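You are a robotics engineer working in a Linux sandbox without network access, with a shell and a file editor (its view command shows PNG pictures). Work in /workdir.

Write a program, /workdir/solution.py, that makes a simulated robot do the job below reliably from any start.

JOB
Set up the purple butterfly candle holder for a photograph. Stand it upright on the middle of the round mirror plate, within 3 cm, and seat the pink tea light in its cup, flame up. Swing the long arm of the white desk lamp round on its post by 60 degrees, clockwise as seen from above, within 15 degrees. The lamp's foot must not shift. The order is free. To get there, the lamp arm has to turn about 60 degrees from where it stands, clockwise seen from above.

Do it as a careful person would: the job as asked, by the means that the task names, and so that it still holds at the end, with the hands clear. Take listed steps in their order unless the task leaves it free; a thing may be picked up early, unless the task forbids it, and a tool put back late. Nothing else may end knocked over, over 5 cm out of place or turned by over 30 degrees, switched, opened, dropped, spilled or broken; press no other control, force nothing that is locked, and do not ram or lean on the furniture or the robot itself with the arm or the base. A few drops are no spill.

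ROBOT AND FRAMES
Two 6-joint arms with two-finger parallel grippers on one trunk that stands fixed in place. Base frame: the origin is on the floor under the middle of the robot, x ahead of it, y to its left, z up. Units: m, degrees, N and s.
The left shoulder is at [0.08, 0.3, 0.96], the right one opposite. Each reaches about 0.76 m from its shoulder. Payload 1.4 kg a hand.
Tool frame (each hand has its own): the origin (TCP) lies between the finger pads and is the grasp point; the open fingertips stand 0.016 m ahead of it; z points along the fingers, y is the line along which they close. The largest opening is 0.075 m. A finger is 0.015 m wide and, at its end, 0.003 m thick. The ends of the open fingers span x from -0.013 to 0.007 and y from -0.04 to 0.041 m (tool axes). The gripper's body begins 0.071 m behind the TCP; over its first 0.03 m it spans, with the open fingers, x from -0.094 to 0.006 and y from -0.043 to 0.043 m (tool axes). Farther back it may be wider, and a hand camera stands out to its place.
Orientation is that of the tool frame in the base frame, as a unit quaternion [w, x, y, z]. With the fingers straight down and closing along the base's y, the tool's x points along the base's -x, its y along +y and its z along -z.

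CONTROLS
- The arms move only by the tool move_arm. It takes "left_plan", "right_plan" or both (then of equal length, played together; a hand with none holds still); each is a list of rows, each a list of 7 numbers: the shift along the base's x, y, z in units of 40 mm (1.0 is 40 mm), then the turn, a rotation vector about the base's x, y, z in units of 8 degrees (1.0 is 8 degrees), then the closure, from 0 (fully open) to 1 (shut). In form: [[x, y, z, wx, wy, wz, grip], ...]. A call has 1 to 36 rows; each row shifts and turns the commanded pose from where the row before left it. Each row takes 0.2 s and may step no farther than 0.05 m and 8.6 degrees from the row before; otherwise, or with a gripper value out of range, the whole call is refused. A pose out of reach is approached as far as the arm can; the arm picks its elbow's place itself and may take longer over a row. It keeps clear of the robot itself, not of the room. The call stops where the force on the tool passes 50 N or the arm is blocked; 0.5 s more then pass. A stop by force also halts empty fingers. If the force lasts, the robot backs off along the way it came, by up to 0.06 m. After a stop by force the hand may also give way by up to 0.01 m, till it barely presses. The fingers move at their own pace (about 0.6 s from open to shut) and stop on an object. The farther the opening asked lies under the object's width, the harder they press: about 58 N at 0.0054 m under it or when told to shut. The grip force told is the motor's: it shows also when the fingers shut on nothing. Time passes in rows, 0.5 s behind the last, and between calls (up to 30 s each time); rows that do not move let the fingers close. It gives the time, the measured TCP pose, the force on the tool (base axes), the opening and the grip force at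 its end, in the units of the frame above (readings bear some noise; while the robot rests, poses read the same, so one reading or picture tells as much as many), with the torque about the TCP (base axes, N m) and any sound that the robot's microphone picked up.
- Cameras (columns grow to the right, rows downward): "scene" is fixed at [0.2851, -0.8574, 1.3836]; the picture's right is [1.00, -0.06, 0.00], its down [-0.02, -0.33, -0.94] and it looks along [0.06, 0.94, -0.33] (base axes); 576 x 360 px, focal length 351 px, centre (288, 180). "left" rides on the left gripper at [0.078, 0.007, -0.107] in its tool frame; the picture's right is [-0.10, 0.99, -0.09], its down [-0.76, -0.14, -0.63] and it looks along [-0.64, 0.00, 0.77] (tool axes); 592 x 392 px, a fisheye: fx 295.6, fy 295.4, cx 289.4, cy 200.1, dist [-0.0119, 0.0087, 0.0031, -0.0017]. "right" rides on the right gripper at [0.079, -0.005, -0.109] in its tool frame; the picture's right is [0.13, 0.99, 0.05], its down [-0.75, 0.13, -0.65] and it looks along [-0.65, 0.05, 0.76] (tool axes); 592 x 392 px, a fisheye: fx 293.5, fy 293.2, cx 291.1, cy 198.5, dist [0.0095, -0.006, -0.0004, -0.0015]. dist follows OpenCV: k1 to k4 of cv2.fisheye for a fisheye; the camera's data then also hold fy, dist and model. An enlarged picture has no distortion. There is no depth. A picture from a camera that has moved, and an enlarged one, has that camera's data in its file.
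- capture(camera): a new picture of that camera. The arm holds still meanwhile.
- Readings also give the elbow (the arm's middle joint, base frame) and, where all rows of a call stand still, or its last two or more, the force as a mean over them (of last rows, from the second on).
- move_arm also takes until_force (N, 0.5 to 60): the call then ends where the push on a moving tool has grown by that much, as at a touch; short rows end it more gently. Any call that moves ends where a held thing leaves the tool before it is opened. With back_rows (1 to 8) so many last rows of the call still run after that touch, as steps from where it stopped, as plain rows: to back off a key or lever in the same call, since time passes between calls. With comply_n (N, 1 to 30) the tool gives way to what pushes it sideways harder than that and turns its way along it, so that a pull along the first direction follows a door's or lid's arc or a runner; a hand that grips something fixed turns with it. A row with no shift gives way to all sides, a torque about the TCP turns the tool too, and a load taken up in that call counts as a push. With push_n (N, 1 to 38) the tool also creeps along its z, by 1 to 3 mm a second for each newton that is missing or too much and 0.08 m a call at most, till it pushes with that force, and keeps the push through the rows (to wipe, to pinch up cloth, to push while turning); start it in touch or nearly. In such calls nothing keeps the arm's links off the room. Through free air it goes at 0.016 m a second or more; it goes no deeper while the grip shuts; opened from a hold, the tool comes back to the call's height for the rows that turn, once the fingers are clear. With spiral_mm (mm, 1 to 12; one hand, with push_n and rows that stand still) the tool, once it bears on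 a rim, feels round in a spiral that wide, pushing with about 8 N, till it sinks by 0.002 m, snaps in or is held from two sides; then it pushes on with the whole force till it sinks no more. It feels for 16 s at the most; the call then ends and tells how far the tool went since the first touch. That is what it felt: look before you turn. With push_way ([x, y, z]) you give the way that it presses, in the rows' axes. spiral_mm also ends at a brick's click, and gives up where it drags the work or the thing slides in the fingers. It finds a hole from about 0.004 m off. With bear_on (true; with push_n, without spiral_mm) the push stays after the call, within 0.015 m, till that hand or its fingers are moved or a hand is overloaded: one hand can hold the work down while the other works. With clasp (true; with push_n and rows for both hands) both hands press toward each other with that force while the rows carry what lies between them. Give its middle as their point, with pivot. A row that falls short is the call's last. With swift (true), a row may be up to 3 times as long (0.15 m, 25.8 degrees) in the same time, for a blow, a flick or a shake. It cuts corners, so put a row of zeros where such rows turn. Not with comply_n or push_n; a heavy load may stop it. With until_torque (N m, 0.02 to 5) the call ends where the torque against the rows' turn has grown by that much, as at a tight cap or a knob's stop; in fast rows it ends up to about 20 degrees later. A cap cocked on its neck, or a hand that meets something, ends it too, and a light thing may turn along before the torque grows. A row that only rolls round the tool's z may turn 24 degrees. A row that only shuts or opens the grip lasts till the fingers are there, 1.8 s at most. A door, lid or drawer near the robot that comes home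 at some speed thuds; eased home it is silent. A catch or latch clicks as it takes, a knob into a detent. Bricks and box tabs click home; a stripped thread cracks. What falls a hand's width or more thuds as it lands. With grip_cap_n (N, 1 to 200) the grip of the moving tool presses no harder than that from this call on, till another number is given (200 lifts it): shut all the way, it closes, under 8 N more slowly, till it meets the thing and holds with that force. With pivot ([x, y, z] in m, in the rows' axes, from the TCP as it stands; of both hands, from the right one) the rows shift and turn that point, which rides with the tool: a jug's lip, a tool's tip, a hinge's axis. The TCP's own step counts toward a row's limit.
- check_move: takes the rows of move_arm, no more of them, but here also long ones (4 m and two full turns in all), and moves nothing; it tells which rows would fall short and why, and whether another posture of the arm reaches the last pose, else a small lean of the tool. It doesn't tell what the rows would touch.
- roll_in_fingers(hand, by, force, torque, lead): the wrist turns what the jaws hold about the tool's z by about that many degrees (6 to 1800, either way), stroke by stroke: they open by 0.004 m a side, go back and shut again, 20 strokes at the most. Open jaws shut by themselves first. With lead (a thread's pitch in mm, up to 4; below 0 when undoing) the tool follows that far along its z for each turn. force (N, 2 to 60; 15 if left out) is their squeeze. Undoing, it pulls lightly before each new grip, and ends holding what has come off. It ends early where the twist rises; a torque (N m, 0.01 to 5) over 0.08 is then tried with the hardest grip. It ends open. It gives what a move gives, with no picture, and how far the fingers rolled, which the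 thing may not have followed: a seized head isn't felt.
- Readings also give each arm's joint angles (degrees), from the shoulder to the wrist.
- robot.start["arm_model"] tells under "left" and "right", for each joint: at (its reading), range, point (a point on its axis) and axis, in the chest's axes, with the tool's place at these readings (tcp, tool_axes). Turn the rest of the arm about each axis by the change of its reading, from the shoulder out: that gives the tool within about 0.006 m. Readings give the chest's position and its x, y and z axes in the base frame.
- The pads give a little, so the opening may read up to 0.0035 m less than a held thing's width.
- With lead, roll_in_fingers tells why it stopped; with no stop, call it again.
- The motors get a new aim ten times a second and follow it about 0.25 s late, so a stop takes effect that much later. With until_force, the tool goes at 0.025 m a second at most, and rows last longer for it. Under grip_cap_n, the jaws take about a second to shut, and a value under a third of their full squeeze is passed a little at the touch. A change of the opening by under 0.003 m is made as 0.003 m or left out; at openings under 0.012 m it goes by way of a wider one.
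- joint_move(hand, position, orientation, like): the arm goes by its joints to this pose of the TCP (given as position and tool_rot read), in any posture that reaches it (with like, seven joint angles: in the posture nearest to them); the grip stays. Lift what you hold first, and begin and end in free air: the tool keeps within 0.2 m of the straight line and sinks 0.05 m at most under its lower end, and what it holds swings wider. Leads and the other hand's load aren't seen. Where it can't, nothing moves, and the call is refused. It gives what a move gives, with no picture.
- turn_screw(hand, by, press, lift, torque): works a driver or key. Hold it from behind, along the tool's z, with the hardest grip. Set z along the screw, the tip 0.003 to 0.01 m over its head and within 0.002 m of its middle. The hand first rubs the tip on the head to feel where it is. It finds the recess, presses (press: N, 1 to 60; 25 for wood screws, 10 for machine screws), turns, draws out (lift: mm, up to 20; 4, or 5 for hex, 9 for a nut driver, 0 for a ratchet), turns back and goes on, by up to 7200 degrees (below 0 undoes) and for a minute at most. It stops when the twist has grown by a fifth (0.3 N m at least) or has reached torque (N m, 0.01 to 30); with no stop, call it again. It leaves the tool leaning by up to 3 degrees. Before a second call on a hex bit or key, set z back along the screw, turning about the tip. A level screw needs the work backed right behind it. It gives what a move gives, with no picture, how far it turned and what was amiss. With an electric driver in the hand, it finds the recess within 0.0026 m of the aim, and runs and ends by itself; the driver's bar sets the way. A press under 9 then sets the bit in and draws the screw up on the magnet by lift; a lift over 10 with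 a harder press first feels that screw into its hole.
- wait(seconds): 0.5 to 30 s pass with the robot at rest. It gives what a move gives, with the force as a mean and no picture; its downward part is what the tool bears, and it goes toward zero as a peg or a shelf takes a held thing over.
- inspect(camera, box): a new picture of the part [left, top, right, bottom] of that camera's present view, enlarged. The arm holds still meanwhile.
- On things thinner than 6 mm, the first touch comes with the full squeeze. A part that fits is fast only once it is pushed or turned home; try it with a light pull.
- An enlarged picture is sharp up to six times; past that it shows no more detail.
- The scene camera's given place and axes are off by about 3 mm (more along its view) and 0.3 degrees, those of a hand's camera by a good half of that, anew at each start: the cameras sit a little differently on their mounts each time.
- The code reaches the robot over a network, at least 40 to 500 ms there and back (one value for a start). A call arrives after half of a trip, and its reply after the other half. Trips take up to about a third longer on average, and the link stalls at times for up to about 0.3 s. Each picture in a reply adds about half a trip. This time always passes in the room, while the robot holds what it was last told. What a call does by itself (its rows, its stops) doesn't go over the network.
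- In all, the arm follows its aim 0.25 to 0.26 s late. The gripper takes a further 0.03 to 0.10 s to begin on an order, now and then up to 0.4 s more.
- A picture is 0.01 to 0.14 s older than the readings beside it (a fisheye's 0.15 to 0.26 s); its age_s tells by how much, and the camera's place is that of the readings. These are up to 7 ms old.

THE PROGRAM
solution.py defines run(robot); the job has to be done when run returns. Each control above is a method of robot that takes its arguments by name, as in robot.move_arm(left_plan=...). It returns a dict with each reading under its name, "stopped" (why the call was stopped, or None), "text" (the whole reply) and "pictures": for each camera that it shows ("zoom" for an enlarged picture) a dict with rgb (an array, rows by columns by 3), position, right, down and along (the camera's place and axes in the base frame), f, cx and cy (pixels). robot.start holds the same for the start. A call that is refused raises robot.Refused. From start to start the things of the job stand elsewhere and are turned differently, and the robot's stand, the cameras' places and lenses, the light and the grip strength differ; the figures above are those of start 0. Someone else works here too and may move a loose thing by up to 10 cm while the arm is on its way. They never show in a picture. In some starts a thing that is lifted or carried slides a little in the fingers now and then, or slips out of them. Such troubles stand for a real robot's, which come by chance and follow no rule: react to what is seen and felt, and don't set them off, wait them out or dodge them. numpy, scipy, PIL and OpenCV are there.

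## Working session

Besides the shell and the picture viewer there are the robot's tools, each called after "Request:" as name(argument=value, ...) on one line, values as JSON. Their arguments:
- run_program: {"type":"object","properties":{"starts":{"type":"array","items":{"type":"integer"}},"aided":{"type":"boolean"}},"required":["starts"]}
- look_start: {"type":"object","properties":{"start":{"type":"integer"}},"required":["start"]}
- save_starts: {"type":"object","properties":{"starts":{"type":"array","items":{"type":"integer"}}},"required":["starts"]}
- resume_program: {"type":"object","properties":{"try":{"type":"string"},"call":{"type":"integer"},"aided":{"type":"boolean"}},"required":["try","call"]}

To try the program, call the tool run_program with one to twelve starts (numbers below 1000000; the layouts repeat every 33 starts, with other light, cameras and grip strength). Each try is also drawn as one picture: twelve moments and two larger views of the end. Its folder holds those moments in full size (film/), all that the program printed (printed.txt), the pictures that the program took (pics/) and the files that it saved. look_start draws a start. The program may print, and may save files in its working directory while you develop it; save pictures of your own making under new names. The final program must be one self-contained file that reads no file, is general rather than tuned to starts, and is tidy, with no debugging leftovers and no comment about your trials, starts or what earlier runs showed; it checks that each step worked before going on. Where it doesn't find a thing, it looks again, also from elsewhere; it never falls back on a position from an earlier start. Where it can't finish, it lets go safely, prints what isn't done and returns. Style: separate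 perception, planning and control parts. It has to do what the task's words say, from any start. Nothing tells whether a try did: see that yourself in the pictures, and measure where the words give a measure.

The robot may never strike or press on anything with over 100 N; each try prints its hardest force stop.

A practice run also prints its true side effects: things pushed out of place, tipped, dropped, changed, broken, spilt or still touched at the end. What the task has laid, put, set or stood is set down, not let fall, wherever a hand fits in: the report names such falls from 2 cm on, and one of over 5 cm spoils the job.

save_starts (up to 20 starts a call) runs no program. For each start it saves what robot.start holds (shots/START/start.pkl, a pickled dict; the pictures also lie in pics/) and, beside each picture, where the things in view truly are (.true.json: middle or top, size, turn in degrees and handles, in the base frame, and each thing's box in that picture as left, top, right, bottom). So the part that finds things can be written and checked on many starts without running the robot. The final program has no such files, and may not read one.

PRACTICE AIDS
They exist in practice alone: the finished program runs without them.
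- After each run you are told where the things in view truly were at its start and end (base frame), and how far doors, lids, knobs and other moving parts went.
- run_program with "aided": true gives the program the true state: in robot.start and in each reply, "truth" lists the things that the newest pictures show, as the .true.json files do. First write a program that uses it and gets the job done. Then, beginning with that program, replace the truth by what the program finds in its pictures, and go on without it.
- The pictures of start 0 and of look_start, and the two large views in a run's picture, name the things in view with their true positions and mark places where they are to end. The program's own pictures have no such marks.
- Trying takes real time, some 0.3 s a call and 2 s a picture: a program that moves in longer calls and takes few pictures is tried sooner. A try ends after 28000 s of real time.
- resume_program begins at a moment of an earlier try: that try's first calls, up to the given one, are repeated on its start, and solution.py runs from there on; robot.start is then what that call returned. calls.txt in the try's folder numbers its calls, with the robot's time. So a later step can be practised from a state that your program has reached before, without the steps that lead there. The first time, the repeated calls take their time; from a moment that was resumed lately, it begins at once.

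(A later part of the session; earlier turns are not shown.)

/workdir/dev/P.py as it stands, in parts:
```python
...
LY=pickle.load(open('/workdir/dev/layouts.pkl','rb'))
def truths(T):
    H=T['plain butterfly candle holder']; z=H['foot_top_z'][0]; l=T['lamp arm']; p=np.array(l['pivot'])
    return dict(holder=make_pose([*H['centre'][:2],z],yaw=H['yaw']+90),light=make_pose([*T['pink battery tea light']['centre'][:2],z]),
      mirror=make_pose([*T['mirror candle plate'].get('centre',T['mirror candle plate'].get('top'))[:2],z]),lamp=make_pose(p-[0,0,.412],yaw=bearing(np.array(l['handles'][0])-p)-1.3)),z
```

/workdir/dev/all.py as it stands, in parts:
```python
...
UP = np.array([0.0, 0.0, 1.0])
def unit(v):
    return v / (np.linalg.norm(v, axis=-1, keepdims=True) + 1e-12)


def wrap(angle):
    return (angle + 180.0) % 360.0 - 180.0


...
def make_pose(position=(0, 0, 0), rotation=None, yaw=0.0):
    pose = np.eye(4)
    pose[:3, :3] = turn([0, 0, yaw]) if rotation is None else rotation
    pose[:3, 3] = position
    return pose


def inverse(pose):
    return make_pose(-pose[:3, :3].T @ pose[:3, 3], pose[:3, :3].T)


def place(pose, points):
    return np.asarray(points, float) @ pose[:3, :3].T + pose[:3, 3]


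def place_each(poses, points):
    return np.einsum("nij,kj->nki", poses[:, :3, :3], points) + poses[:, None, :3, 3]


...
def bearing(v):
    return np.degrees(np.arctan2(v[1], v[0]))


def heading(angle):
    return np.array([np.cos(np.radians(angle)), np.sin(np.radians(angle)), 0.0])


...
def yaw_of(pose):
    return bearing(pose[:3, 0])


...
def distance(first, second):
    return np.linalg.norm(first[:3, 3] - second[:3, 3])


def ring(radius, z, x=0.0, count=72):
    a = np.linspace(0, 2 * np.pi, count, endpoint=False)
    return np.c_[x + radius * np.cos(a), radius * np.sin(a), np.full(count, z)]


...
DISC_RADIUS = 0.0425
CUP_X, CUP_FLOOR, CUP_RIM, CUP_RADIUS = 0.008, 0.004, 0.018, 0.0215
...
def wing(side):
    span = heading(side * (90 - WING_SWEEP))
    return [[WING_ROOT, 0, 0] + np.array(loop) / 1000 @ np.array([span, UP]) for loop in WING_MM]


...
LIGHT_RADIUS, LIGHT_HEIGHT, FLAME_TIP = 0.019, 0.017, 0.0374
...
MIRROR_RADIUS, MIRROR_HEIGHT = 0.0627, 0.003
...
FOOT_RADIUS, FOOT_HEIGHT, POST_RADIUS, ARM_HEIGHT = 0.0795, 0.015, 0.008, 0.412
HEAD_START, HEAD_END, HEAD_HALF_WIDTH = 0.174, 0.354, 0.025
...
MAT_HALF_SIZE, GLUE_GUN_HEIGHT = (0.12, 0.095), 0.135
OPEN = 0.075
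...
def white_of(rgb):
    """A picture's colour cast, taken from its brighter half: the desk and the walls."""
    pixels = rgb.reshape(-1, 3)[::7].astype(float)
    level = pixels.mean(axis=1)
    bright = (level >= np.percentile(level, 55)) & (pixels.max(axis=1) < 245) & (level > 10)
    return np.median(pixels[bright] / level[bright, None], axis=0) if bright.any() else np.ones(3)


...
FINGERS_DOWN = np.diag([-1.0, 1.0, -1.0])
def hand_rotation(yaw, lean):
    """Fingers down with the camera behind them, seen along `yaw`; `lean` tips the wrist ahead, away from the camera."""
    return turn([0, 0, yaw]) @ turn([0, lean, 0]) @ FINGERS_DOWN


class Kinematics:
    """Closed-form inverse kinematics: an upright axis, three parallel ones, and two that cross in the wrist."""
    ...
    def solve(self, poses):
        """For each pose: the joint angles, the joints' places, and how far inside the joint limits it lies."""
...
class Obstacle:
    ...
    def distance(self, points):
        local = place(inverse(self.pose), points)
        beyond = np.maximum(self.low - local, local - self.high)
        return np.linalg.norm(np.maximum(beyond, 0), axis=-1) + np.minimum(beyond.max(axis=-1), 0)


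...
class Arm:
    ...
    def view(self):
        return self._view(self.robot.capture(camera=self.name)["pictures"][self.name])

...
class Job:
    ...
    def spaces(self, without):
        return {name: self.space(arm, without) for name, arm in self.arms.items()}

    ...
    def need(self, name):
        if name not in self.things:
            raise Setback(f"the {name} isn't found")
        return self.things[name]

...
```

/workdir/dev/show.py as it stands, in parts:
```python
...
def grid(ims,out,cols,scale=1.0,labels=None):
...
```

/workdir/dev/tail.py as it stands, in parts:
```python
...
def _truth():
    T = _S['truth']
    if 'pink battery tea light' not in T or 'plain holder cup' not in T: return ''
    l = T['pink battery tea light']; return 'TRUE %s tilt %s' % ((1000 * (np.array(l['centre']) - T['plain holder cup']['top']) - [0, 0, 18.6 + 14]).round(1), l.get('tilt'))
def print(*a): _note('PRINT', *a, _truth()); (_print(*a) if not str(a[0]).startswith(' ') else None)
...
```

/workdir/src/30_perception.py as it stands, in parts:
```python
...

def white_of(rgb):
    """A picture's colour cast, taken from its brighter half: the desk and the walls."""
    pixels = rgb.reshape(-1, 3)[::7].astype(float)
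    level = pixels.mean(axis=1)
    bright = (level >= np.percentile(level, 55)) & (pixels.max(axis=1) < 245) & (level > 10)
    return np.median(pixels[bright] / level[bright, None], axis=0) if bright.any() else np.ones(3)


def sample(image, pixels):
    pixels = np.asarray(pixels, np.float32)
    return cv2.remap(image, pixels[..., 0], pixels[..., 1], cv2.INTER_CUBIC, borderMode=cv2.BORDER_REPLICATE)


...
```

```bash
cd /workdir && cat dev/P.py dev/tr.py dev/lampt.py dev/fits.py dev/show.py dev/t14.py dev/x_lamp.py
```

```text
import glob,pickle,sys,time,json,os
sys.path.insert(0,'/workdir/dev')
from show import grid
exec(compile(''.join(open(f).read() for f in sorted(glob.glob('/workdir/src/*.py'))),'/workdir/dev/all.py','exec'))
open('/workdir/dev/all.py','w').write(''.join(open(f).read() for f in sorted(glob.glob('/workdir/src/*.py'))))
from scipy.optimize import least_squares
np.set_printoptions(suppress=True,linewidth=200,precision=3)
def tcp_of(read,h):
    q=read[h+'_tool_rot']; return make_pose(read[h+'_position'],Rotation.from_quat([*q[1:],q[0]]).as_matrix())
def view_of(e,white=None):
    v=View(e['pic'])
    if e['cam']!='scene': v.hide(hand_shape(e['read'][e['cam']+'_width']),tcp_of(e['read'],e['cam']),0.002)
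    return v
def draw(view,items,hid=True,gamma=1):
    im=(255*(np.clip(view.colour,0,255)/255)**gamma).astype(np.uint8)
    if hid:
        e=view.hidden.astype(np.uint8); im[(e-cv2.erode(e,np.ones((3,3),np.uint8)))>0]=(255,0,0)
    for sh,pose in items:
        _,px,n=contour(sh,pose,view)
        for u,v in np.round(px).astype(int): im[v,u]=(0,255,0)
    return im
LY=pickle.load(open('/workdir/dev/layouts.pkl','rb'))
def truths(T):
    H=T['plain butterfly candle holder']; z=H['foot_top_z'][0]; l=T['lamp arm']; p=np.array(l['pivot'])
    return dict(holder=make_pose([*H['centre'][:2],z],yaw=H['yaw']+90),light=make_pose([*T['pink battery tea light']['centre'][:2],z]),
      mirror=make_pose([*T['mirror candle plate'].get('centre',T['mirror candle plate'].get('top'))[:2],z]),lamp=make_pose(p-[0,0,.412],yaw=bearing(np.array(l['handles'][0])-p)-1.3)),z
"""compact trace: python dev/tr.py run [from_clock] [to_clock]  (with true changes of the things)"""
import sys,re,pickle,numpy as np
run='/workdir/runs/'+sys.argv[1]; a=float(sys.argv[2]) if len(sys.argv)>2 else 0; b=float(sys.argv[3]) if len(sys.argv)>3 else 1e9
L=pickle.load(open(run+'/log.pkl','rb')); last={}
N={'plain butterfly candle holder':'H','pink battery tea light':'L','mirror candle plate':'M','cordless glue gun':'G'}
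for l in open(run+'/trace.txt'):
    try: t=float(l[:5])
    except: continue
    l=re.sub(r'(stand_holder|seat_light|swing_lamp|__enter__|__exit__|close_view|measure)>','',l.rstrip()); l=l.replace('>follow','').replace('>enlarge','')
    l=re.sub(r'\s+',' ',l).replace('[ ','[').replace(' ]',']'); l=re.sub(r"\{'camera': '(.)[a-z]*'[^}]*\}",r'\1',l)
    m=re.search(r'pic (\d+)',l)
    if m:
        for n,k in N.items():
            T=L[int(m.group(1))]['truth'].get(n)
            if not T: continue
            c=np.array(T.get('centre',T.get('top')))*1000
            if k not in last or np.abs(c-last[k]).max()>2.5: l+=' TRUE %s %s y%s t%s'%(k,c.astype(int),T['yaw']+90*(k=='H'),T.get('tilt')); last[k]=c
        if 'TRUE' not in l: continue
    l=re.sub(r' F \[([^\]]*)\]',lambda m:(' F[%s]'%m.group(1) if np.linalg.norm(eval(m.group(1)))>9 else ''),l); l=re.sub(r' w (\S+) \S+',lambda m:' w%.0f'%(1000*float(m.group(1))),l)
    if a<=t<=b: print(l[:230])
import pickle,sys,numpy as np
for run in sys.argv[1:]:
    L=pickle.load(open(f'/workdir/runs/{run}/log.pkl','rb')); last=None; print(run)
    for i,e in enumerate(L):
        T=e['truth'].get('lamp arm')
        if not T: continue
        s=(T['pivot'],T['handles'][0],T['now'])
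        est=[(c['name'],np.round(c['result'][:3,3]*1000),round(np.degrees(np.arctan2(c['result'][1,0],c['result'][0,0]))%360,1)) for c in e['calls'] if c['name'] in('track_lamp','measure_lamp') and c['result'] is not None]
        if s!=last or (est and i<14):
            d=np.array(s[1])-s[0]; b=np.degrees(np.arctan2(d[1],d[0]))%360; print('  ',i,s,'bearing %.1f foot %.1f'%(b-1.3,b-s[2]),*[' '.join(map(str,x)) for x in est]); last=s
"""draw the logged fits: python dev/fits.py cols scale run:i,j run:k ..."""
from P import *
SH=dict(holder=HOLDER,light=LIGHT,mirror=MIRROR,lamp=LAMP)
def logview(e,c=None):
    v=View(e['pic']); c=c or (e['calls'][0] if e['calls'] else None)
    if c: v.pose=c['pose']; v.hidden=np.unpackbits(c['hidden'])[:v.hidden.size].reshape(v.hidden.shape)>0
    return v
if __name__=='__main__':
    ims=[];lab=[]
    for a in sys.argv[3:]:
        run,idx=a.split(':'); L=pickle.load(open(f'/workdir/runs/{run}/log.pkl','rb'))
        for i in map(int,idx.split(',')):
            e=L[i]; v=logview(e)
            ims.append(draw(v,[(SH[c['name'].split('_')[-1]],c['result']) for c in e['calls'] if np.shape(c['result'])==(4,4) and c['name'].split('_')[-1] in SH])); lab.append(f'{run} {i}')
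    grid(ims,'/workdir/dev/m.png',int(sys.argv[1]),float(sys.argv[2]),lab)
import sys,pickle,numpy as np
from PIL import Image, ImageDraw
def grid(ims,out,cols,scale=1.0,labels=None):
    ims=[Image.fromarray(np.ascontiguousarray(i)) for i in ims]
    ims=[i.resize((int(i.width*scale),int(i.height*scale)),Image.LANCZOS) for i in ims]
    w=max(i.width for i in ims);h=max(i.height for i in ims)
    W=Image.new('RGB',(w*cols,h*((len(ims)+cols-1)//cols)))
    for k,i in enumerate(ims):
        i=i.convert('RGB')
        ImageDraw.Draw(i).text((3,3),str(labels[k] if labels else k),fill=(255,255,0))
        W.paste(i,(w*(k%cols),h*(k//cols)))
    W.save(out)
if __name__=='__main__':
    L=pickle.load(open(sys.argv[1]+'/log.pkl','rb'))
    sel=[(i,e) for i,e in enumerate(L) if eval(sys.argv[2],dict(e,i=i))]
    grid([e['pic']['rgb'] for i,e in sel],'/workdir/dev/m.png' if len(sys.argv)<6 else sys.argv[5],int(sys.argv[3]),float(sys.argv[4]),[f"{i} {e['tag']}" for i,e in sel])
from P import *
for s in range(33):
    st=pickle.load(open(f'/workdir/shots/{s}/start.pkl','rb')); T,z=truths(LY[s]); ch=make_pose(st['chest position'])
    K={h:Kinematics(st['arm_model'][h],ch) for h in('left','right')}
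    sp={h:Space(K[h],{'platform':ch}) for h in K}; lamp=T['lamp']; rem=-62; o=[]
    for k in range(4):
        sw=plan_sweep(sp,lamp,rem)
        if sw is None: o.append('NONE'); break
        o.append('%s %d %d %.0f'%(sw.arm[0],sw.lean,sw.give,sw.angle)); lamp=lamp@make_pose(yaw=sw.angle); rem-=sw.angle
        if abs(rem)<1: break
    W={'platform':ch,'lamp':lamp}
    if 'silicone glue mat' in LY[s]: m=LY[s]['silicone glue mat']; W['mat']=make_pose(m['centre'],yaw=m['yaw'])
    y=yaw_of(T['holder'])
    a=plan_transfer({h:Space(K[h],dict(W,light=T['light'])) for h in K},place(T['holder'],GRIPS['holder'].point),{y+d:(d/30)**2 for d in AT_THE_CUP},T['mirror'][:3,3]+[0,0,.015],{d:(d/40)**2 for d in range(-60,61,15)})
    y=a.put_yaw-(a.pick_yaw-y)
    b=plan_transfer({h:Space(K[h],W) for h in K},place(T['light'],GRIPS['light'].point),{d:(d/120)**2 for d in range(-180,180,15)},T['mirror'][:3,3]+[0,0,.025],{y+d:(d/30)**2 for d in AT_THE_CUP})
    print(s,o,*['| %.1f %s %d %.0f %.0f'%(t.cost,t.arm[0],t.lean,t.pick_yaw,t.put_yaw) for t in(a,b)])

def _run(robot):
    job = Job(robot)
    for arm in job.arms.values():
        arm.follow([raised(arm.pose, 0.1)], FAST); arm.align_camera()
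    job.survey()
    lamp = job.things['lamp']
    for name in ('right', 'left'):
        sweep = plan_sweep({name: job.spaces(['lamp'])[name]}, lamp, -10)
        if sweep is None: continue
        arm = job.arms[name]; job.park(job.other(arm))
        for pose in (sweep.lookout(lamp), moved(sweep.before(lamp), 0.015 * lamp[:3, 0])):
            job.travel(arm, pose)
            for view in (arm.view(), arm.close_view(place(lamp, box((0, HEAD_END + 0.02), (-0.05, 0.05), (ARM_HEIGHT - 0.05, ARM_HEIGHT + 0.03))))):
                track_lamp(view, lamp)
```

View /workdir/start0/pics/000_scene.png

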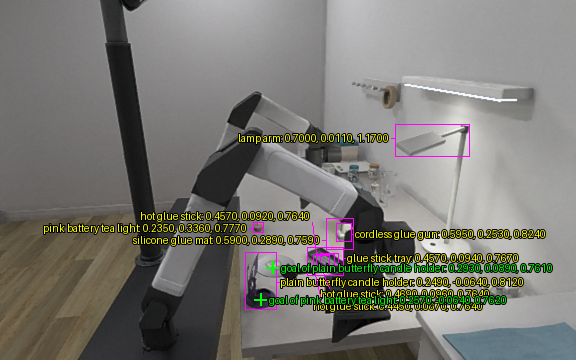

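```bash
cd /workdir/dev && python - <<'E'
from P import *
print({k:{a:b for a,b in v.items() if a!='box'} for k,v in LY[0].items()})
names=set()
for s in range(33): names|=set(LY[s])
print(names)
ims=[]
for s in range(33):
    im=np.full((250,275,3),255,np.uint8)
    def px(p): p=np.atleast_2d(p); return np.c_[(0.7-p[:,1])*250,(1.05-p[:,0])*250].astype(np.int32)
    T,z=truths(LY[s])
    cv2.polylines(im,[px(np.array([[.165,-.43],[.165,.43]]))],0,(0,0,0))
    for b in ([.08,.3],[.08,-.3]): cv2.circle(im,tuple(px(np.array(b))[0].tolist()),4,(0,0,0),-1)
    for k,v in LY[s].items():
        if 'size' not in v or k in('plain butterfly candle holder','plain holder cup','pink battery tea light','mirror candle plate') or 'lamp' in k: continue
        c=v.get('centre',v.get('top')); sx,sy=v['size'][0]/2,v['size'][1]/2
        P_=place(make_pose(c,yaw=v.get('yaw',0)),[[sx,sy,0],[sx,-sy,0],[-sx,-sy,0],[-sx,sy,0]])
        cv2.polylines(im,[px(P_)],1,(255,0,0) if 'gun' in k else (0,150,0) if 'mat' in k else (120,120,120))
    cv2.polylines(im,[px(place(T['mirror'],ring(MIRROR_RADIUS,0)))],1,(0,0,255))
    cv2.polylines(im,[px(place(T['holder'],ring(DISC_RADIUS,0))),px(place(T['holder'],wing(1)[0])),px(place(T['holder'],wing(-1)[0]))],1,(150,0,200))
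    cv2.fillPoly(im,[px(place(T['light'],ring(.019,0)))],(255,100,180))
    cv2.polylines(im,[px(place(T['lamp'],[[0,0,0],[.354,0,0]]))],0,(0,0,0),2)
    cv2.putText(im,str(s),(5,20),0,.6,(0,0,0))
    ims.append(im)
grid(ims,'m.png',7,1)
E
```

```text
{'plain butterfly candle holder': {'name': 'plain butterfly candle holder', 'centre': [0.249, -0.064, 0.812], 'size': [0.128, 0.085, 0.107], 'yaw': -92.0, 'tilt': 0, 'foot_top_z': [0.758, 0.865]}, 'mirror candle plate': {'name': 'mirror candle plate', 'top': [0.293, 0.089, 0.761], 'size': [0.088, 0.088], 'yaw': -100.0}, 'pink battery tea light': {'name': 'pink battery tea light', 'centre': [0.235, 0.336, 0.777], 'size': [0.038, 0.038, 0.037], 'yaw': -122.0, 'tilt': 0, 'foot_top_z': [0.758, 0.795]}, 'plain holder cup': {'name': 'plain holder cup', 'top': [0.257, -0.064, 0.762], 'size': [0.04, 0.04], 'yaw': -84.0}, 'lamp arm': {'name': 'lamp arm', 'centre': [0.7, 0.011, 1.17], 'handles': [[0.669, -0.015, 1.177]], 'moves': 'turns', 'axis': [0.0, 0.0, 1.0], 'pivot': [0.872, 0.153, 1.17], 'now': 50.0, 'shut_open': [-60.0, 60.0]}, 'hot glue stick': {'name': 'hot glue stick', 'centre': [0.445, 0.087, 0.764], 'size': [0.1, 0.007, 0.007], 'yaw': -59.0, 'tilt': 0, 'foot_top_z': [0.76, 0.767]}, 'glue gun switch': {'name': 'glue gun switch', 'centre': [0.557, 0.251, 0.891], 'handles': [[0.557, 0.251, 0.893]], 'moves': 'slides', 'axis': [1.0, 0.05, 0.0], 'now': 0.0, 'shut_open': [0.0, 0.007]}, 'cordless glue gun': {'name': 'cordless glue gun', 'centre': [0.595, 0.253, 0.824], 'size': [0.152, 0.046, 0.128], 'yaw': 3.0, 'tilt': 0, 'foot_top_z': [0.76, 0.887]}, 'glue gun trigger': {'name': 'glue gun trigger', 'centre': [0.577, 0.252, 0.836], 'handles': [[0.581, 0.252, 0.828]], 'moves': 'slides', 'axis': [-1.0, -0.05, 0.0], 'now': -0.0, 'shut_open':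 [0.0, 0.008]}, 'silicone glue mat': {'name': 'silicone glue mat', 'centre': [0.59, 0.289, 0.759], 'size': [0.24, 0.19, 0.001], 'yaw': -94.0, 'tilt': 0, 'foot_top_z': [0.758, 0.76]}, 'glue stick tray': {'name': 'glue stick tray', 'centre': [0.457, 0.094, 0.767], 'size': [0.133, 0.062, 0.018], 'yaw': -59.0, 'tilt': 0, 'foot_top_z': [0.758, 0.776]}}
{'plain butterfly candle holder', 'glue stick tray', 'silicone glue mat', 'mirror candle plate', 'glue gun switch', 'lamp arm', 'hot glue stick', 'glue gun charger', 'plain holder cup', 'jewelled butterfly candle holder', 'glue gun charger plug', 'pink battery tea light', 'glue gun trigger', 'glue gun charger cord', 'cordless glue gun'}
```

View /workdir/dev/m.png

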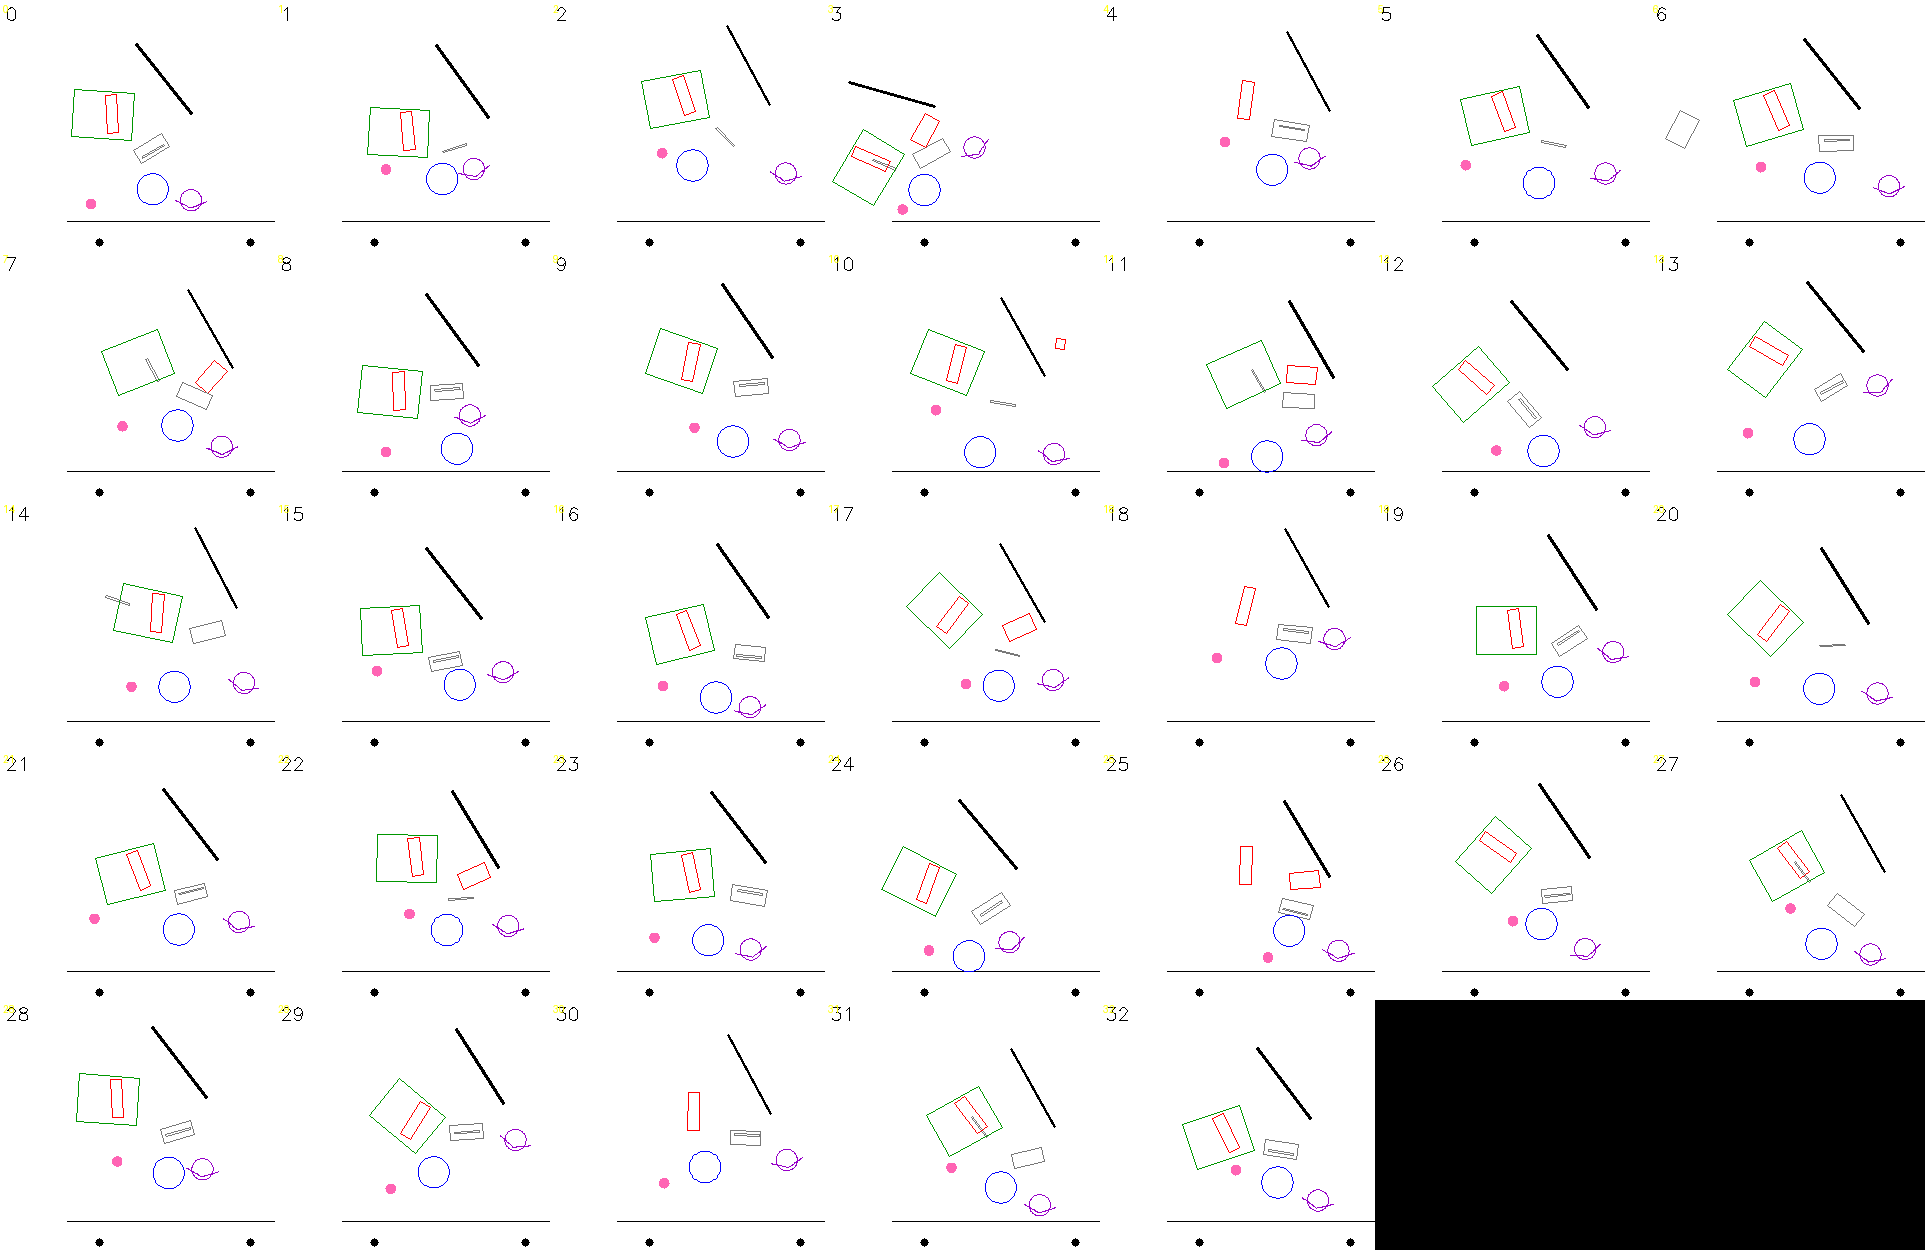

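```bash
cd /workdir && python dev/tr.py 014_start0 | grep -n "track_light\|PRINT" | head -20; cd dev; python - <<'E'
from P import *
W=[]
for f in glob.glob('/workdir/shots/*/start.pkl'):
    st=pickle.load(open(f,'rb'))
    for c,p in st['pictures'].items(): W.append(white_of(np.asarray(p['rgb'])))
W=np.array(W); print(W.min(0),W.max(0),np.percentile(np.ptp(W,axis=1),[50,90,100]))
E
```

```text
70: 102 track_light 18 0.1s None
75: 109 track_light 20 0.1s [240.4 338.3 757.6] yaw 0.0 tilt 0.5 sup 0.81 len 0.21
77: 113 track_light 21 0.1s [240. 336.4 756.5] yaw 0.0 tilt 1.7 sup 0.80 len 0.21
84: 121 track_light 22 0.1s [242.8 336. 785.9] yaw -0.3 tilt 2.2 sup 0.81 len 0.15
87: 127 track_light 23 0.1s [343.6 95.2 789.] yaw -4.9 tilt 1.4 sup 0.78 len 0.14
93: 130 track_light 27 0.1s [306. 93.9 786.1] yaw -4.8 tilt 1.1 sup 0.56 len 0.10
94: 130 PRINT off [2.7 -1. 8.1] free 13.1 sup 0.77 len 0.31 TRUE [0. 1. 14.4] tilt 1
97: 133 track_light 29 0.1s [304.2 94.5 781.6] yaw -4.8 tilt 0.9 sup 0.51 len 0.09
98: 133 PRINT off [0.7 -0.5 3.4] free 13.2 sup 0.70 len 0.28 TRUE [-2. 1. 9.4] tilt 1
100: 135 track_light 31 0.1s [303.2 94.1 779.2] yaw -4.8 tilt 0.9 sup 0.55 len 0.10
101: 135 PRINT off [-0.2 -0.8 1.] free 13.2 sup 0.70 len 0.28 TRUE [-3. 1. 7.4] tilt 1
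104: 137 track_light 33 0.1s None
113: 155 PRINT Setback: the light has slipped. TRUE [-59. 238. -20.6] tilt 0
131: 171 track_light 39 0.1s [243.7 336.6 755.9] yaw 0.0 tilt 0.4 sup 0.83 len 0.21
133: 175 track_light 40 0.1s [242.1 335.4 756.7] yaw -0.1 tilt 1.1 sup 0.81 len 0.21
139: 182 track_light 41 0.1s [241.2 334.1 784.2] yaw -0.8 tilt 1.9 sup 0.80 len 0.15
142: 188 track_light 42 0.1s [343.1 97.2 789.] yaw -2.8 tilt 0.7 sup 0.82 len 0.15
148: 192 track_light 46 0.1s [299.6 98.2 793.] yaw -3.2 tilt 1.2 sup 0.55 len 0.10
149: 192 PRINT off [-2.1 2.2 14.3] free 5.3 sup 0.72 len 0.29 TRUE [-1. 3. 15.4] tilt 1
152: 194 track_light 48 0.1s [303.6 94.7 788.1] yaw -3.3 tilt 0.1 sup 0.59 len 0.11
[0.936 0.957 0.885] [1.099 1.075 1.051] [0.074 0.138 0.214]
```

```bash
cd /workdir/dev && python fits.py 4 0.7 014_start0:18,21,22,23,25,26,28,32
```

```text
(no output)
```

View /workdir/dev/m.png

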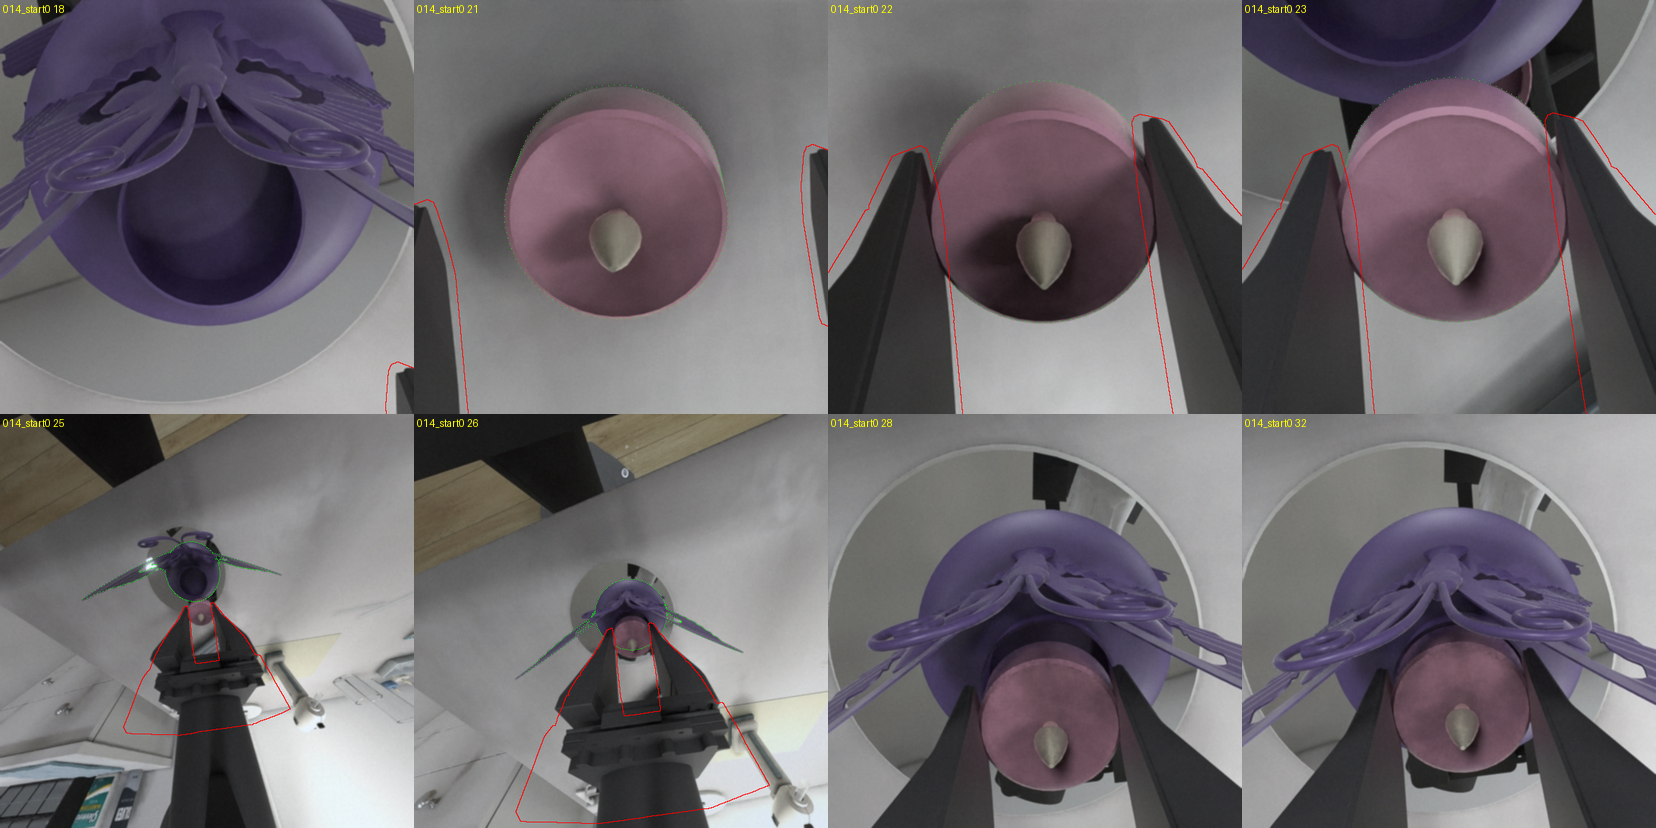

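```bash
cd /workdir && python - <<'E'
import re
p='src/30_perception.py'; s=open(p).read()
old=s[s.index('def white_of'):s.index('def sample')]
new='''def white_of(rgb):
    """A picture's colour cast, taken from the brighter of its pale pixels: the desk and the walls."""
    pixels = rgb.reshape(-1, 3)[::7].astype(float)
    level, peak = pixels.mean(axis=1), pixels.max(axis=1)
    pale = (np.ptp(pixels, axis=1) < 0.22 * peak) & (peak < 245) & (level > 10)
    if not pale.any():
        return np.ones(3)
    bright = pale & (level >= np.median(level[pale]))
    return np.median(pixels[bright] / level[bright, None], axis=0)


'''
open(p,'w').write(s.replace(old,new))
E
cat > src/55_plan.py <<'E'
def hand_pose(point, yaw, lean, tool_point=(0, 0, 0)):
    """The pose at which a point of the tool lies on a point of the room."""
    return make_pose(point, hand_rotation(yaw, lean)) @ make_pose(np.negative(tool_point))


MARGIN = 0.03
IMPOSSIBLE = 1000.0


@dataclass
class Bounds:
    """A box in a thing's frame. One that isn't solid only may hold something, and is entered at need."""
    low: tuple
    high: tuple
    weight: float = 2.0
    solid: bool = True

    def cost(self, centres, radii):
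        beyond = np.maximum(self.low - centres, centres - self.high)
        gaps = np.linalg.norm(np.maximum(beyond, 0), axis=-1) + np.minimum(beyond.max(axis=-1), 0) - radii
        return crowding(gaps.min(axis=1), self.weight, self.solid)


def crowding(gap, weight=2.0, solid=True):
    return weight * np.clip(1 - gap / MARGIN, 0, None) ** 2 + solid * IMPOSSIBLE * (gap < 0) * (1 - gap / 0.01)


BOUNDS = {
    "platform": [Bounds((-0.2, -0.43, -0.163), (0.165, 0.43, -0.097))],
    "holder": [Bounds((-0.03, -CUP_RADIUS, 0), (CUP_X + CUP_RADIUS, CUP_RADIUS, CUP_RIM), weight=0.5),
               Bounds((-0.045, -0.063, 0), (-0.003, 0.063, 0.107))],
    "light": [Bounds((-0.017, -0.017, 0), (0.017, 0.017, FLAME_TIP))],
    "lamp": [Bounds((0, -0.03, ARM_HEIGHT - 0.02), (HEAD_END, 0.03, ARM_HEIGHT + 0.02))],
    "mat": [Bounds((-0.07, -0.105, 0), (0.07, 0.105, GLUE_GUN_HEIGHT), weight=3.0, solid=False),
            Bounds((*np.negative(MAT_HALF_SIZE), 0), (*MAT_HALF_SIZE, GLUE_GUN_HEIGHT), weight=0.2, solid=False)],
}

# Balls (x, y, z, radius) that cover a hand, in its tool frame.
HAND_BALLS = np.array(
    [(x, side * y, z, radius) for side in (1, -1) for x, y, z, radius in (
        (0, 0.031, 0.01, 0.007), (-0.01, 0.031, -0.01, 0.014), (-0.016, 0.032, -0.04, 0.022),
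        (-0.05, 0.034, -0.055, 0.02), (-0.08, 0.036, -0.07, 0.018), (-0.016, 0.034, -0.08, 0.022))]
    + [(-0.044, 0, -0.11, 0.04), (-0.044, 0, -0.16, 0.036), (0.087, 0, -0.118, 0.019), (0.04, 0, -0.125, 0.012)])
# Balls that cover a carried thing, in its own frame.
LOADS = {"holder": np.array([(0, 0, 0.02, 0.042), (-0.012, 0.04, 0.08, 0.03), (-0.012, -0.04, 0.08, 0.03)]),
         "light": np.array([(0, 0, 0.02, 0.02)])}


def body_balls(poses, joints, load=()):
    """Centres and radii of balls that cover the hand, its load and the forearm, for each pose."""
    _, elbow, knuckle, wrist = np.moveaxis(joints, 1, 0)
    motor = wrist + 0.045 * unit(np.cross(wrist - knuckle, np.cross(UP, wrist - joints[:, 0])))
    links = [motor, wrist] + [knuckle + part * (elbow - knuckle) for part in np.linspace(0, 1, 5)]
    balls = np.vstack([HAND_BALLS, *load])
    return (np.concatenate([place_each(poses, balls[:, :3]), np.stack(links, axis=1)], axis=1),
            np.r_[balls[:, 3], np.full(len(links), 0.042)])


@dataclass
class Space:
    """Judges poses and ways of one arm among the things and the other arm."""
    kinematics: Kinematics
    things: dict
    other_arm: tuple = None  # its balls' centres and radii
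    load: np.ndarray = ()    # balls in the tool frame

    def without(self, *names):
        return replace(self, things={name: pose for name, pose in self.things.items() if name not in names})

    def carrying(self, name, in_hand):
        return replace(self.without(name), load=np.c_[place(in_hand, LOADS[name][:, :3]), LOADS[name][:, 3]])

    def cost(self, poses):
        """For each pose: 0 with room all round, growing as that gets tight, over IMPOSSIBLE where there is none."""
        poses = np.asarray(poses)
        _, joints, slack = self.kinematics.solve(poses)
        centres, radii = body_balls(poses, joints, self.load)
        cost = crowding((slack - 3) / 300, weight=1.0)
        for name, pose in self.things.items():
            cost += sum(bounds.cost(place(inverse(pose), centres), radii) for bounds in BOUNDS.get(name, []))
        if self.other_arm:
            apart = cdist(centres.reshape(-1, 3), self.other_arm[0][0]) - self.other_arm[1]
            cost += crowding((apart.min(axis=1).reshape(len(poses), -1) - radii).min(axis=1))
        return cost

    def _coordinates(self, pose):
        yaw, sway, lean = Rotation.from_matrix(pose[:3, :3] @ FINGERS_DOWN).as_euler("ZXY", degrees=True)
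        outward = bearing(pose[:3, 3] - self.kinematics.base)
        return np.r_[pose[:3, 3], outward + wrap(yaw - outward), sway, lean]

    @staticmethod
    def _poses(coordinates):
        poses = np.tile(np.eye(4), (len(coordinates), 1, 1))
        poses[:, :3, :3] = Rotation.from_euler("ZXY", coordinates[:, 3:], degrees=True).as_matrix() @ FINGERS_DOWN
        poses[:, :3, 3] = coordinates[:, :3]
        return poses

    def route(self, start, goal, level=False):
        """The poses on the straight way from start to goal, bent as little as will do, and the worst one's cost."""
        ends = np.array([self._coordinates(start), self._coordinates(goal)])
        count = int(np.clip(max(distance(start, goal) / 0.015, np.abs(ends[1] - ends[0])[3:].max() / 6), 10, 30))
        along = np.linspace(0, 1, count + 1)[1:, None]
        straight = ends[0] + along * (ends[1] - ends[0])
        bumps = np.hstack([np.interp(along, [0, 0.3, 0.7, 1], peak) for peak in ([0, 1, 0, 0], [0, 0, 1, 0])])
        freedom = np.array([0.06, 0.06, 0, 30, 0, 0] if level else [0.06, 0.06, 0.05, 30, 0, 15])

        def ways(bends):
            coordinates = straight + bumps @ (bends * freedom)
            coordinates[..., 2] = np.maximum(coordinates[..., 2], ends[:, 2].min())
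            return self._poses(coordinates.reshape(-1, 6))

        good_enough = min(self.cost([start, goal]).max(), 1.5) + 0.2
        bend, random = np.zeros((2, 6)), np.random.default_rng(0)
        for spread in (1.2, 1.0, 0.7, 0.5, 0.3, 0.2):
            if not bend.any() and self.cost(ways(bend)).max() <= good_enough:
                break
            bends = bend + spread * random.normal(size=(60, 2, 6)) * np.linspace(0, 1, 60)[:, None, None] ** 0.5
            costs = self.cost(ways(bends)).reshape(len(bends), -1)
            bend = bends[np.argmin(costs.max(axis=1) + costs.mean(axis=1) + 0.05 * (bends ** 2).sum(axis=(1, 2)))]
        return list(ways(bend)), self.cost(ways(bend)).max()


@dataclass
class Grip:
    """How a thing is taken: by the two sides of a round wall, from above."""
    point: tuple  # in the thing's frame; the pads' PINCH comes to lie on it
    width: float
    lift: float   # how high over the desk it is carried


PINCH = (-0.002, 0, 0.009)
GRIPS = {"holder": Grip((CUP_X, 0, 0.0125), 2 * CUP_RADIUS, 0.03), "light": Grip((0, 0, 0.0155), 2 * LIGHT_RADIUS, 0.036)}
HOVER_HEIGHT = 0.13
BEFORE_CUP = 0.05  # the tea light is brought to this far in front of the cup


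@dataclass
class Reach:
    """A hand's attitude at a point where it takes or puts a thing, and on its way there from above."""
    yaw: float
    lean: float
    hover_lean: float
    cost: float = 0.0

    def at(self, point):
        return hand_pose(point, self.yaw, self.lean, PINCH)

    def above(self, point):
        """Higher than the holder's wings, with the point in the camera's view."""
        return hand_pose(point + HOVER_HEIGHT * UP - (0.015 - self.hover_lean / 500) * heading(self.yaw),
                         self.yaw, self.hover_lean, PINCH)


def plan_reach(space, point, yaws, lean):
    """The best attitude at a point. `yaws` maps each candidate yaw to how unwelcome it is."""
    options = [Reach(yaw, lean, hover_lean, dislike - hover_lean / 100)
               for (yaw, dislike), hover_lean in itertools.product(yaws.items(), (0, -12, -24))]
    poses = [pose for option in options for pose in (option.at(point), option.at(point + 0.04 * UP), option.above(point))]
    for option, cost in zip(options, space.cost(poses).reshape(len(options), -1).max(axis=1)):
        option.cost += cost
    return min(options, key=lambda option: option.cost)


def yaws_at_cup(holder):
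    """The yaws of a hand at which its fingers pass the holder's wings."""
    return {yaw_of(holder) + skew: (skew / 25) ** 2 for skew in range(-30, 31, 10)}


ANY_YAW = {yaw: (yaw / 120) ** 2 for yaw in range(-180, 180, 15)}


@dataclass
class Transfer:
    arm: str
    pick: Reach
    put: Reach
    cost: float


def transfers(spaces, start, pick_yaws, end, put_yaws):
    """The ways of taking a thing from one point to another, by arm and lean, the best first."""
    options = []
    for (arm, (at_start, at_end)), lean in itertools.product(spaces.items(), (12, 5, -2, -8)):
        pick, put = plan_reach(at_start, start, pick_yaws, lean), plan_reach(at_end, end, put_yaws, lean)
        stretch = sum(np.linalg.norm(point - at_start.kinematics.base) for point in (start, end))
        options.append(Transfer(arm, pick, put, pick.cost + put.cost + stretch + ((12 - lean) / 12) ** 2))
    return sorted(options, key=lambda option: option.cost)


E
cat >> src/55_plan.py <<'E'
FORK = (-0.022, 0, -0.036)  # where the end of the lamp's head lies when the open fingers straddle it
FORK_PLAY = np.degrees((OPEN / 2 - HEAD_HALF_WIDTH) / HEAD_END)
LOOK_GAP, ENTRY_GAP = 0.1, 0.066


@dataclass
class Sweep:
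    """How an arm's open fingers stand to the lamp's head, and how far they take it round."""
    arm: str
    base: np.ndarray
    lean: float
    skew: float  # how far the hand may turn from the head's line toward the arm's own
    angle: float

    def hand(self, lamp, gap=0.0):
        """The hand astride the head, level with the edge that it pushes, or drawn back from there by a gap."""
        point, inward = place(lamp, [HEAD_END, 0, ARM_HEIGHT + 0.01 * np.sign(self.angle)]), yaw_of(lamp) + 180
        yaw = inward + np.clip(wrap(bearing(point - self.base) - inward) / 2, -self.skew, self.skew)
        return hand_pose(point + gap * lamp[:3, 0], yaw, self.lean, FORK)


def turned(pose, angle):
    return pose @ make_pose(yaw=angle)


def plan_sweep(spaces, lamp, angle):
    """Choose an arm and attitude that take the lamp's arm round by this angle, or else by a part of it."""
    steps = np.linspace(0, angle, 21)
    options = []
    for (arm, space), lean, skew in itertools.product(spaces.items(), (-90, -105, -75, -120), (0, 10, 20)):
        sweep = Sweep(arm, space.kinematics.base, lean, skew, angle)
        poses = [sweep.hand(turned(lamp, step), gap) for step in steps for gap in (-0.015, LOOK_GAP)]
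        costs = np.maximum.accumulate(space.without("lamp").cost(poses).reshape(len(steps), -1).max(axis=1))
        for last, dislike in ((20, 0), (12, 2), (9, 3), (6, 4), (3, 5)):
            options.append((10 * costs[last] + dislike + abs(lean + 90) / 20 + (skew / 15) ** 2,
                            replace(sweep, angle=steps[last])))
    cost, sweep = min(options, key=lambda option: option[0])
    return sweep if cost < IMPOSSIBLE else None


E
cat > dev/t14.py <<'E'
from P import *
rng=np.random.default_rng(int(sys.argv[2]) if len(sys.argv)>2 else 0); D=float(sys.argv[1])
for s in range(33):
    st=pickle.load(open(f'/workdir/shots/{s}/start.pkl','rb')); T,z=truths(LY[s]); ch=make_pose(st['chest position'])
    K={h:Kinematics(st['arm_model'][h],ch) for h in('left','right')}
    W=dict(T,platform=ch)
    if 'silicone glue mat' in LY[s]: m=LY[s]['silicone glue mat']; W['mat']=make_pose(m['centre'],yaw=m['yaw'])
    sp={h:Space(K[h],W) for h in K}; rem=-62; o=[]
    for k in range(4):
        sw=plan_sweep(sp,W['lamp'],rem)
        if sw is None: o.append('NONE'); break
        o.append('%s %d %d %.0f'%(sw.arm[0],sw.lean,sw.skew,sw.angle)); W['lamp']=turned(W['lamp'],sw.angle); rem-=sw.angle
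        if abs(rem)<1: break
    a=transfers({h:(sp[h].without('holder'),)*2 for h in K},place(T['holder'],GRIPS['holder'].point),yaws_at_cup(T['holder']),T['mirror'][:3,3]+[0,0,.015],{d:((d-20)/40)**2 for d in range(-60,91,15)})[0]
    W['holder']=make_pose(T['mirror'][:3,3],yaw=a.put.yaw-a.pick.yaw+yaw_of(T['holder']))
    b=transfers({h:(sp[h].without('light'),sp[h].without('light','holder')) for h in K},place(T['light'],GRIPS['light'].point),ANY_YAW,place(W['holder'],[CUP_X,0,.028]),yaws_at_cup(W['holder']))[0]
    print(s,o,*['| %.1f %s %d %.0f %.0f'%(t.cost,t.arm[0],t.pick.lean,t.pick.yaw,t.put.yaw) for t in(a,b)])
E
cd dev && time python t14.py 0
```

```text
0 ['r -90 0 -28', 'l -90 0 -34'] | 0.8 l 12 -2 15 | 0.6 l 12 0 15
1 ['r -90 0 -37', 'l -90 0 -25'] | 1.3 r 12 14 0 | 3.9 l 12 -120 0
2 ['r -90 0 -28', 'l -90 0 -34'] | 4486.4 r -8 -9 -15 | 1.2 l 12 60 -15
3 ['l -90 20 -62'] | 1.0 l 12 32 15 | 6.6 l 5 45 15
4 ['r -90 0 -37', 'l -90 0 -25'] | 1.4 r 5 11 15 | 1.2 l 12 45 15
5 ['r -90 10 -37', 'l -90 0 -25'] | 1.1 r 12 15 0 | 1.0 l 12 45 0
6 ['r -90 0 -37', 'l -90 0 -25'] | 0.9 r 12 3 15 | 1.4 l 12 75 15
7 ['r -90 0 -37', 'l -90 0 -25'] | 0.8 r 12 2 15 | 1.0 l 12 45 15
8 ['r -90 0 -37', 'l -90 0 -25'] | 0.8 r 12 3 15 | 0.9 l 12 60 15
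9 ['r -90 0 -37', 'l -90 0 -25'] | 0.7 r 12 -6 15 | 0.9 l 12 -30 15
10 ['r -90 0 -37', 'l -90 0 -25'] | 0.8 r 12 -14 15 | 1.1 l 12 75 15
11 ['r -90 0 -37', 'l -90 0 -25'] | 0.8 r 12 15 15 | 0.7 l 12 0 15
12 ['r -90 10 -37', 'l -90 0 -25'] | 0.8 r 12 -10 15 | 0.7 l 12 0 15
13 ['r -90 10 -37', 'l -90 0 -25'] | 2.5 r -2 25 15 | 0.7 l 12 0 15
14 ['r -90 0 -37', 'l -90 0 -25'] | 0.8 r 12 -16 15 | 0.7 l 12 0 15
15 ['r -90 0 -37', 'l -90 0 -25'] | 0.8 r 12 6 15 | 2.3 l 12 105 15
16 ['r -90 0 -37', 'l -90 0 -25'] | 0.8 r 12 11 15 | 1.0 l 12 60 15
17 ['r -90 0 -37', 'l -90 0 -25'] | 0.8 r 12 11 15 | 0.8 l 12 0 15
18 ['r -90 0 -37', 'l -90 0 -25'] | 1.7 r 5 7 15 | 1.6 l 5 0 25
19 ['r -90 0 -37', 'l -90 0 -25'] | 1.0 r 12 -15 15 | 1.2 l 12 -75 15
20 ['r -90 0 -37', 'l -90 0 -25'] | 0.8 r 12 -11 15 | 0.9 l 12 45 15
21 ['r -90 0 -37', 'l -90 0 -25'] | 0.9 r 12 -14 15 | 0.9 l 12 30 15
22 ['r -90 0 -37', 'l -90 0 -25'] | 0.8 r 12 -8 15 | 1.2 l 12 -75 15
23 ['r -90 0 -37', 'l -90 0 -25'] | 1.0 l 12 13 15 | 0.8 l 12 30 15
24 ['r -90 10 -37', 'l -90 0 -25'] | 0.8 l 12 21 15 | 0.7 l 12 45 15
25 ['r -90 0 -37', 'l -90 0 -25'] | 0.7 r 12 -6 15 | 1.7 r 12 60 15
26 ['r -90 0 -37', 'l -90 0 -25'] | 1.3 r 5 20 15 | 0.8 l 12 0 15
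27 ['r -90 0 -37', 'l -90 0 -25'] | 0.8 r 12 -13 15 | 2.5 l 12 -105 15
28 ['r -90 0 -28', 'l -90 0 -34'] | 1.3 r 5 -7 15 | 1.1 l 12 -60 15
29 ['r -90 0 -37', 'l -90 0 -25'] | 2.5 r 5 -19 -15 | 0.8 l 12 0 -15
30 ['r -90 10 -37', 'l -90 0 -25'] | 4.0 r -2 11 -15 | 0.9 l 12 0 -15
31 ['r -90 0 -37', 'l -90 0 -25'] | 0.7 r 12 -6 15 | 1.6 l 12 75 15
32 ['r -90 0 -37', 'l -90 0 -25'] | 0.8 r 12 -12 15 | 4.5 l 12 -120 15
real	0m10.599s
user	0m10.646s
sys	0m0.072s
```

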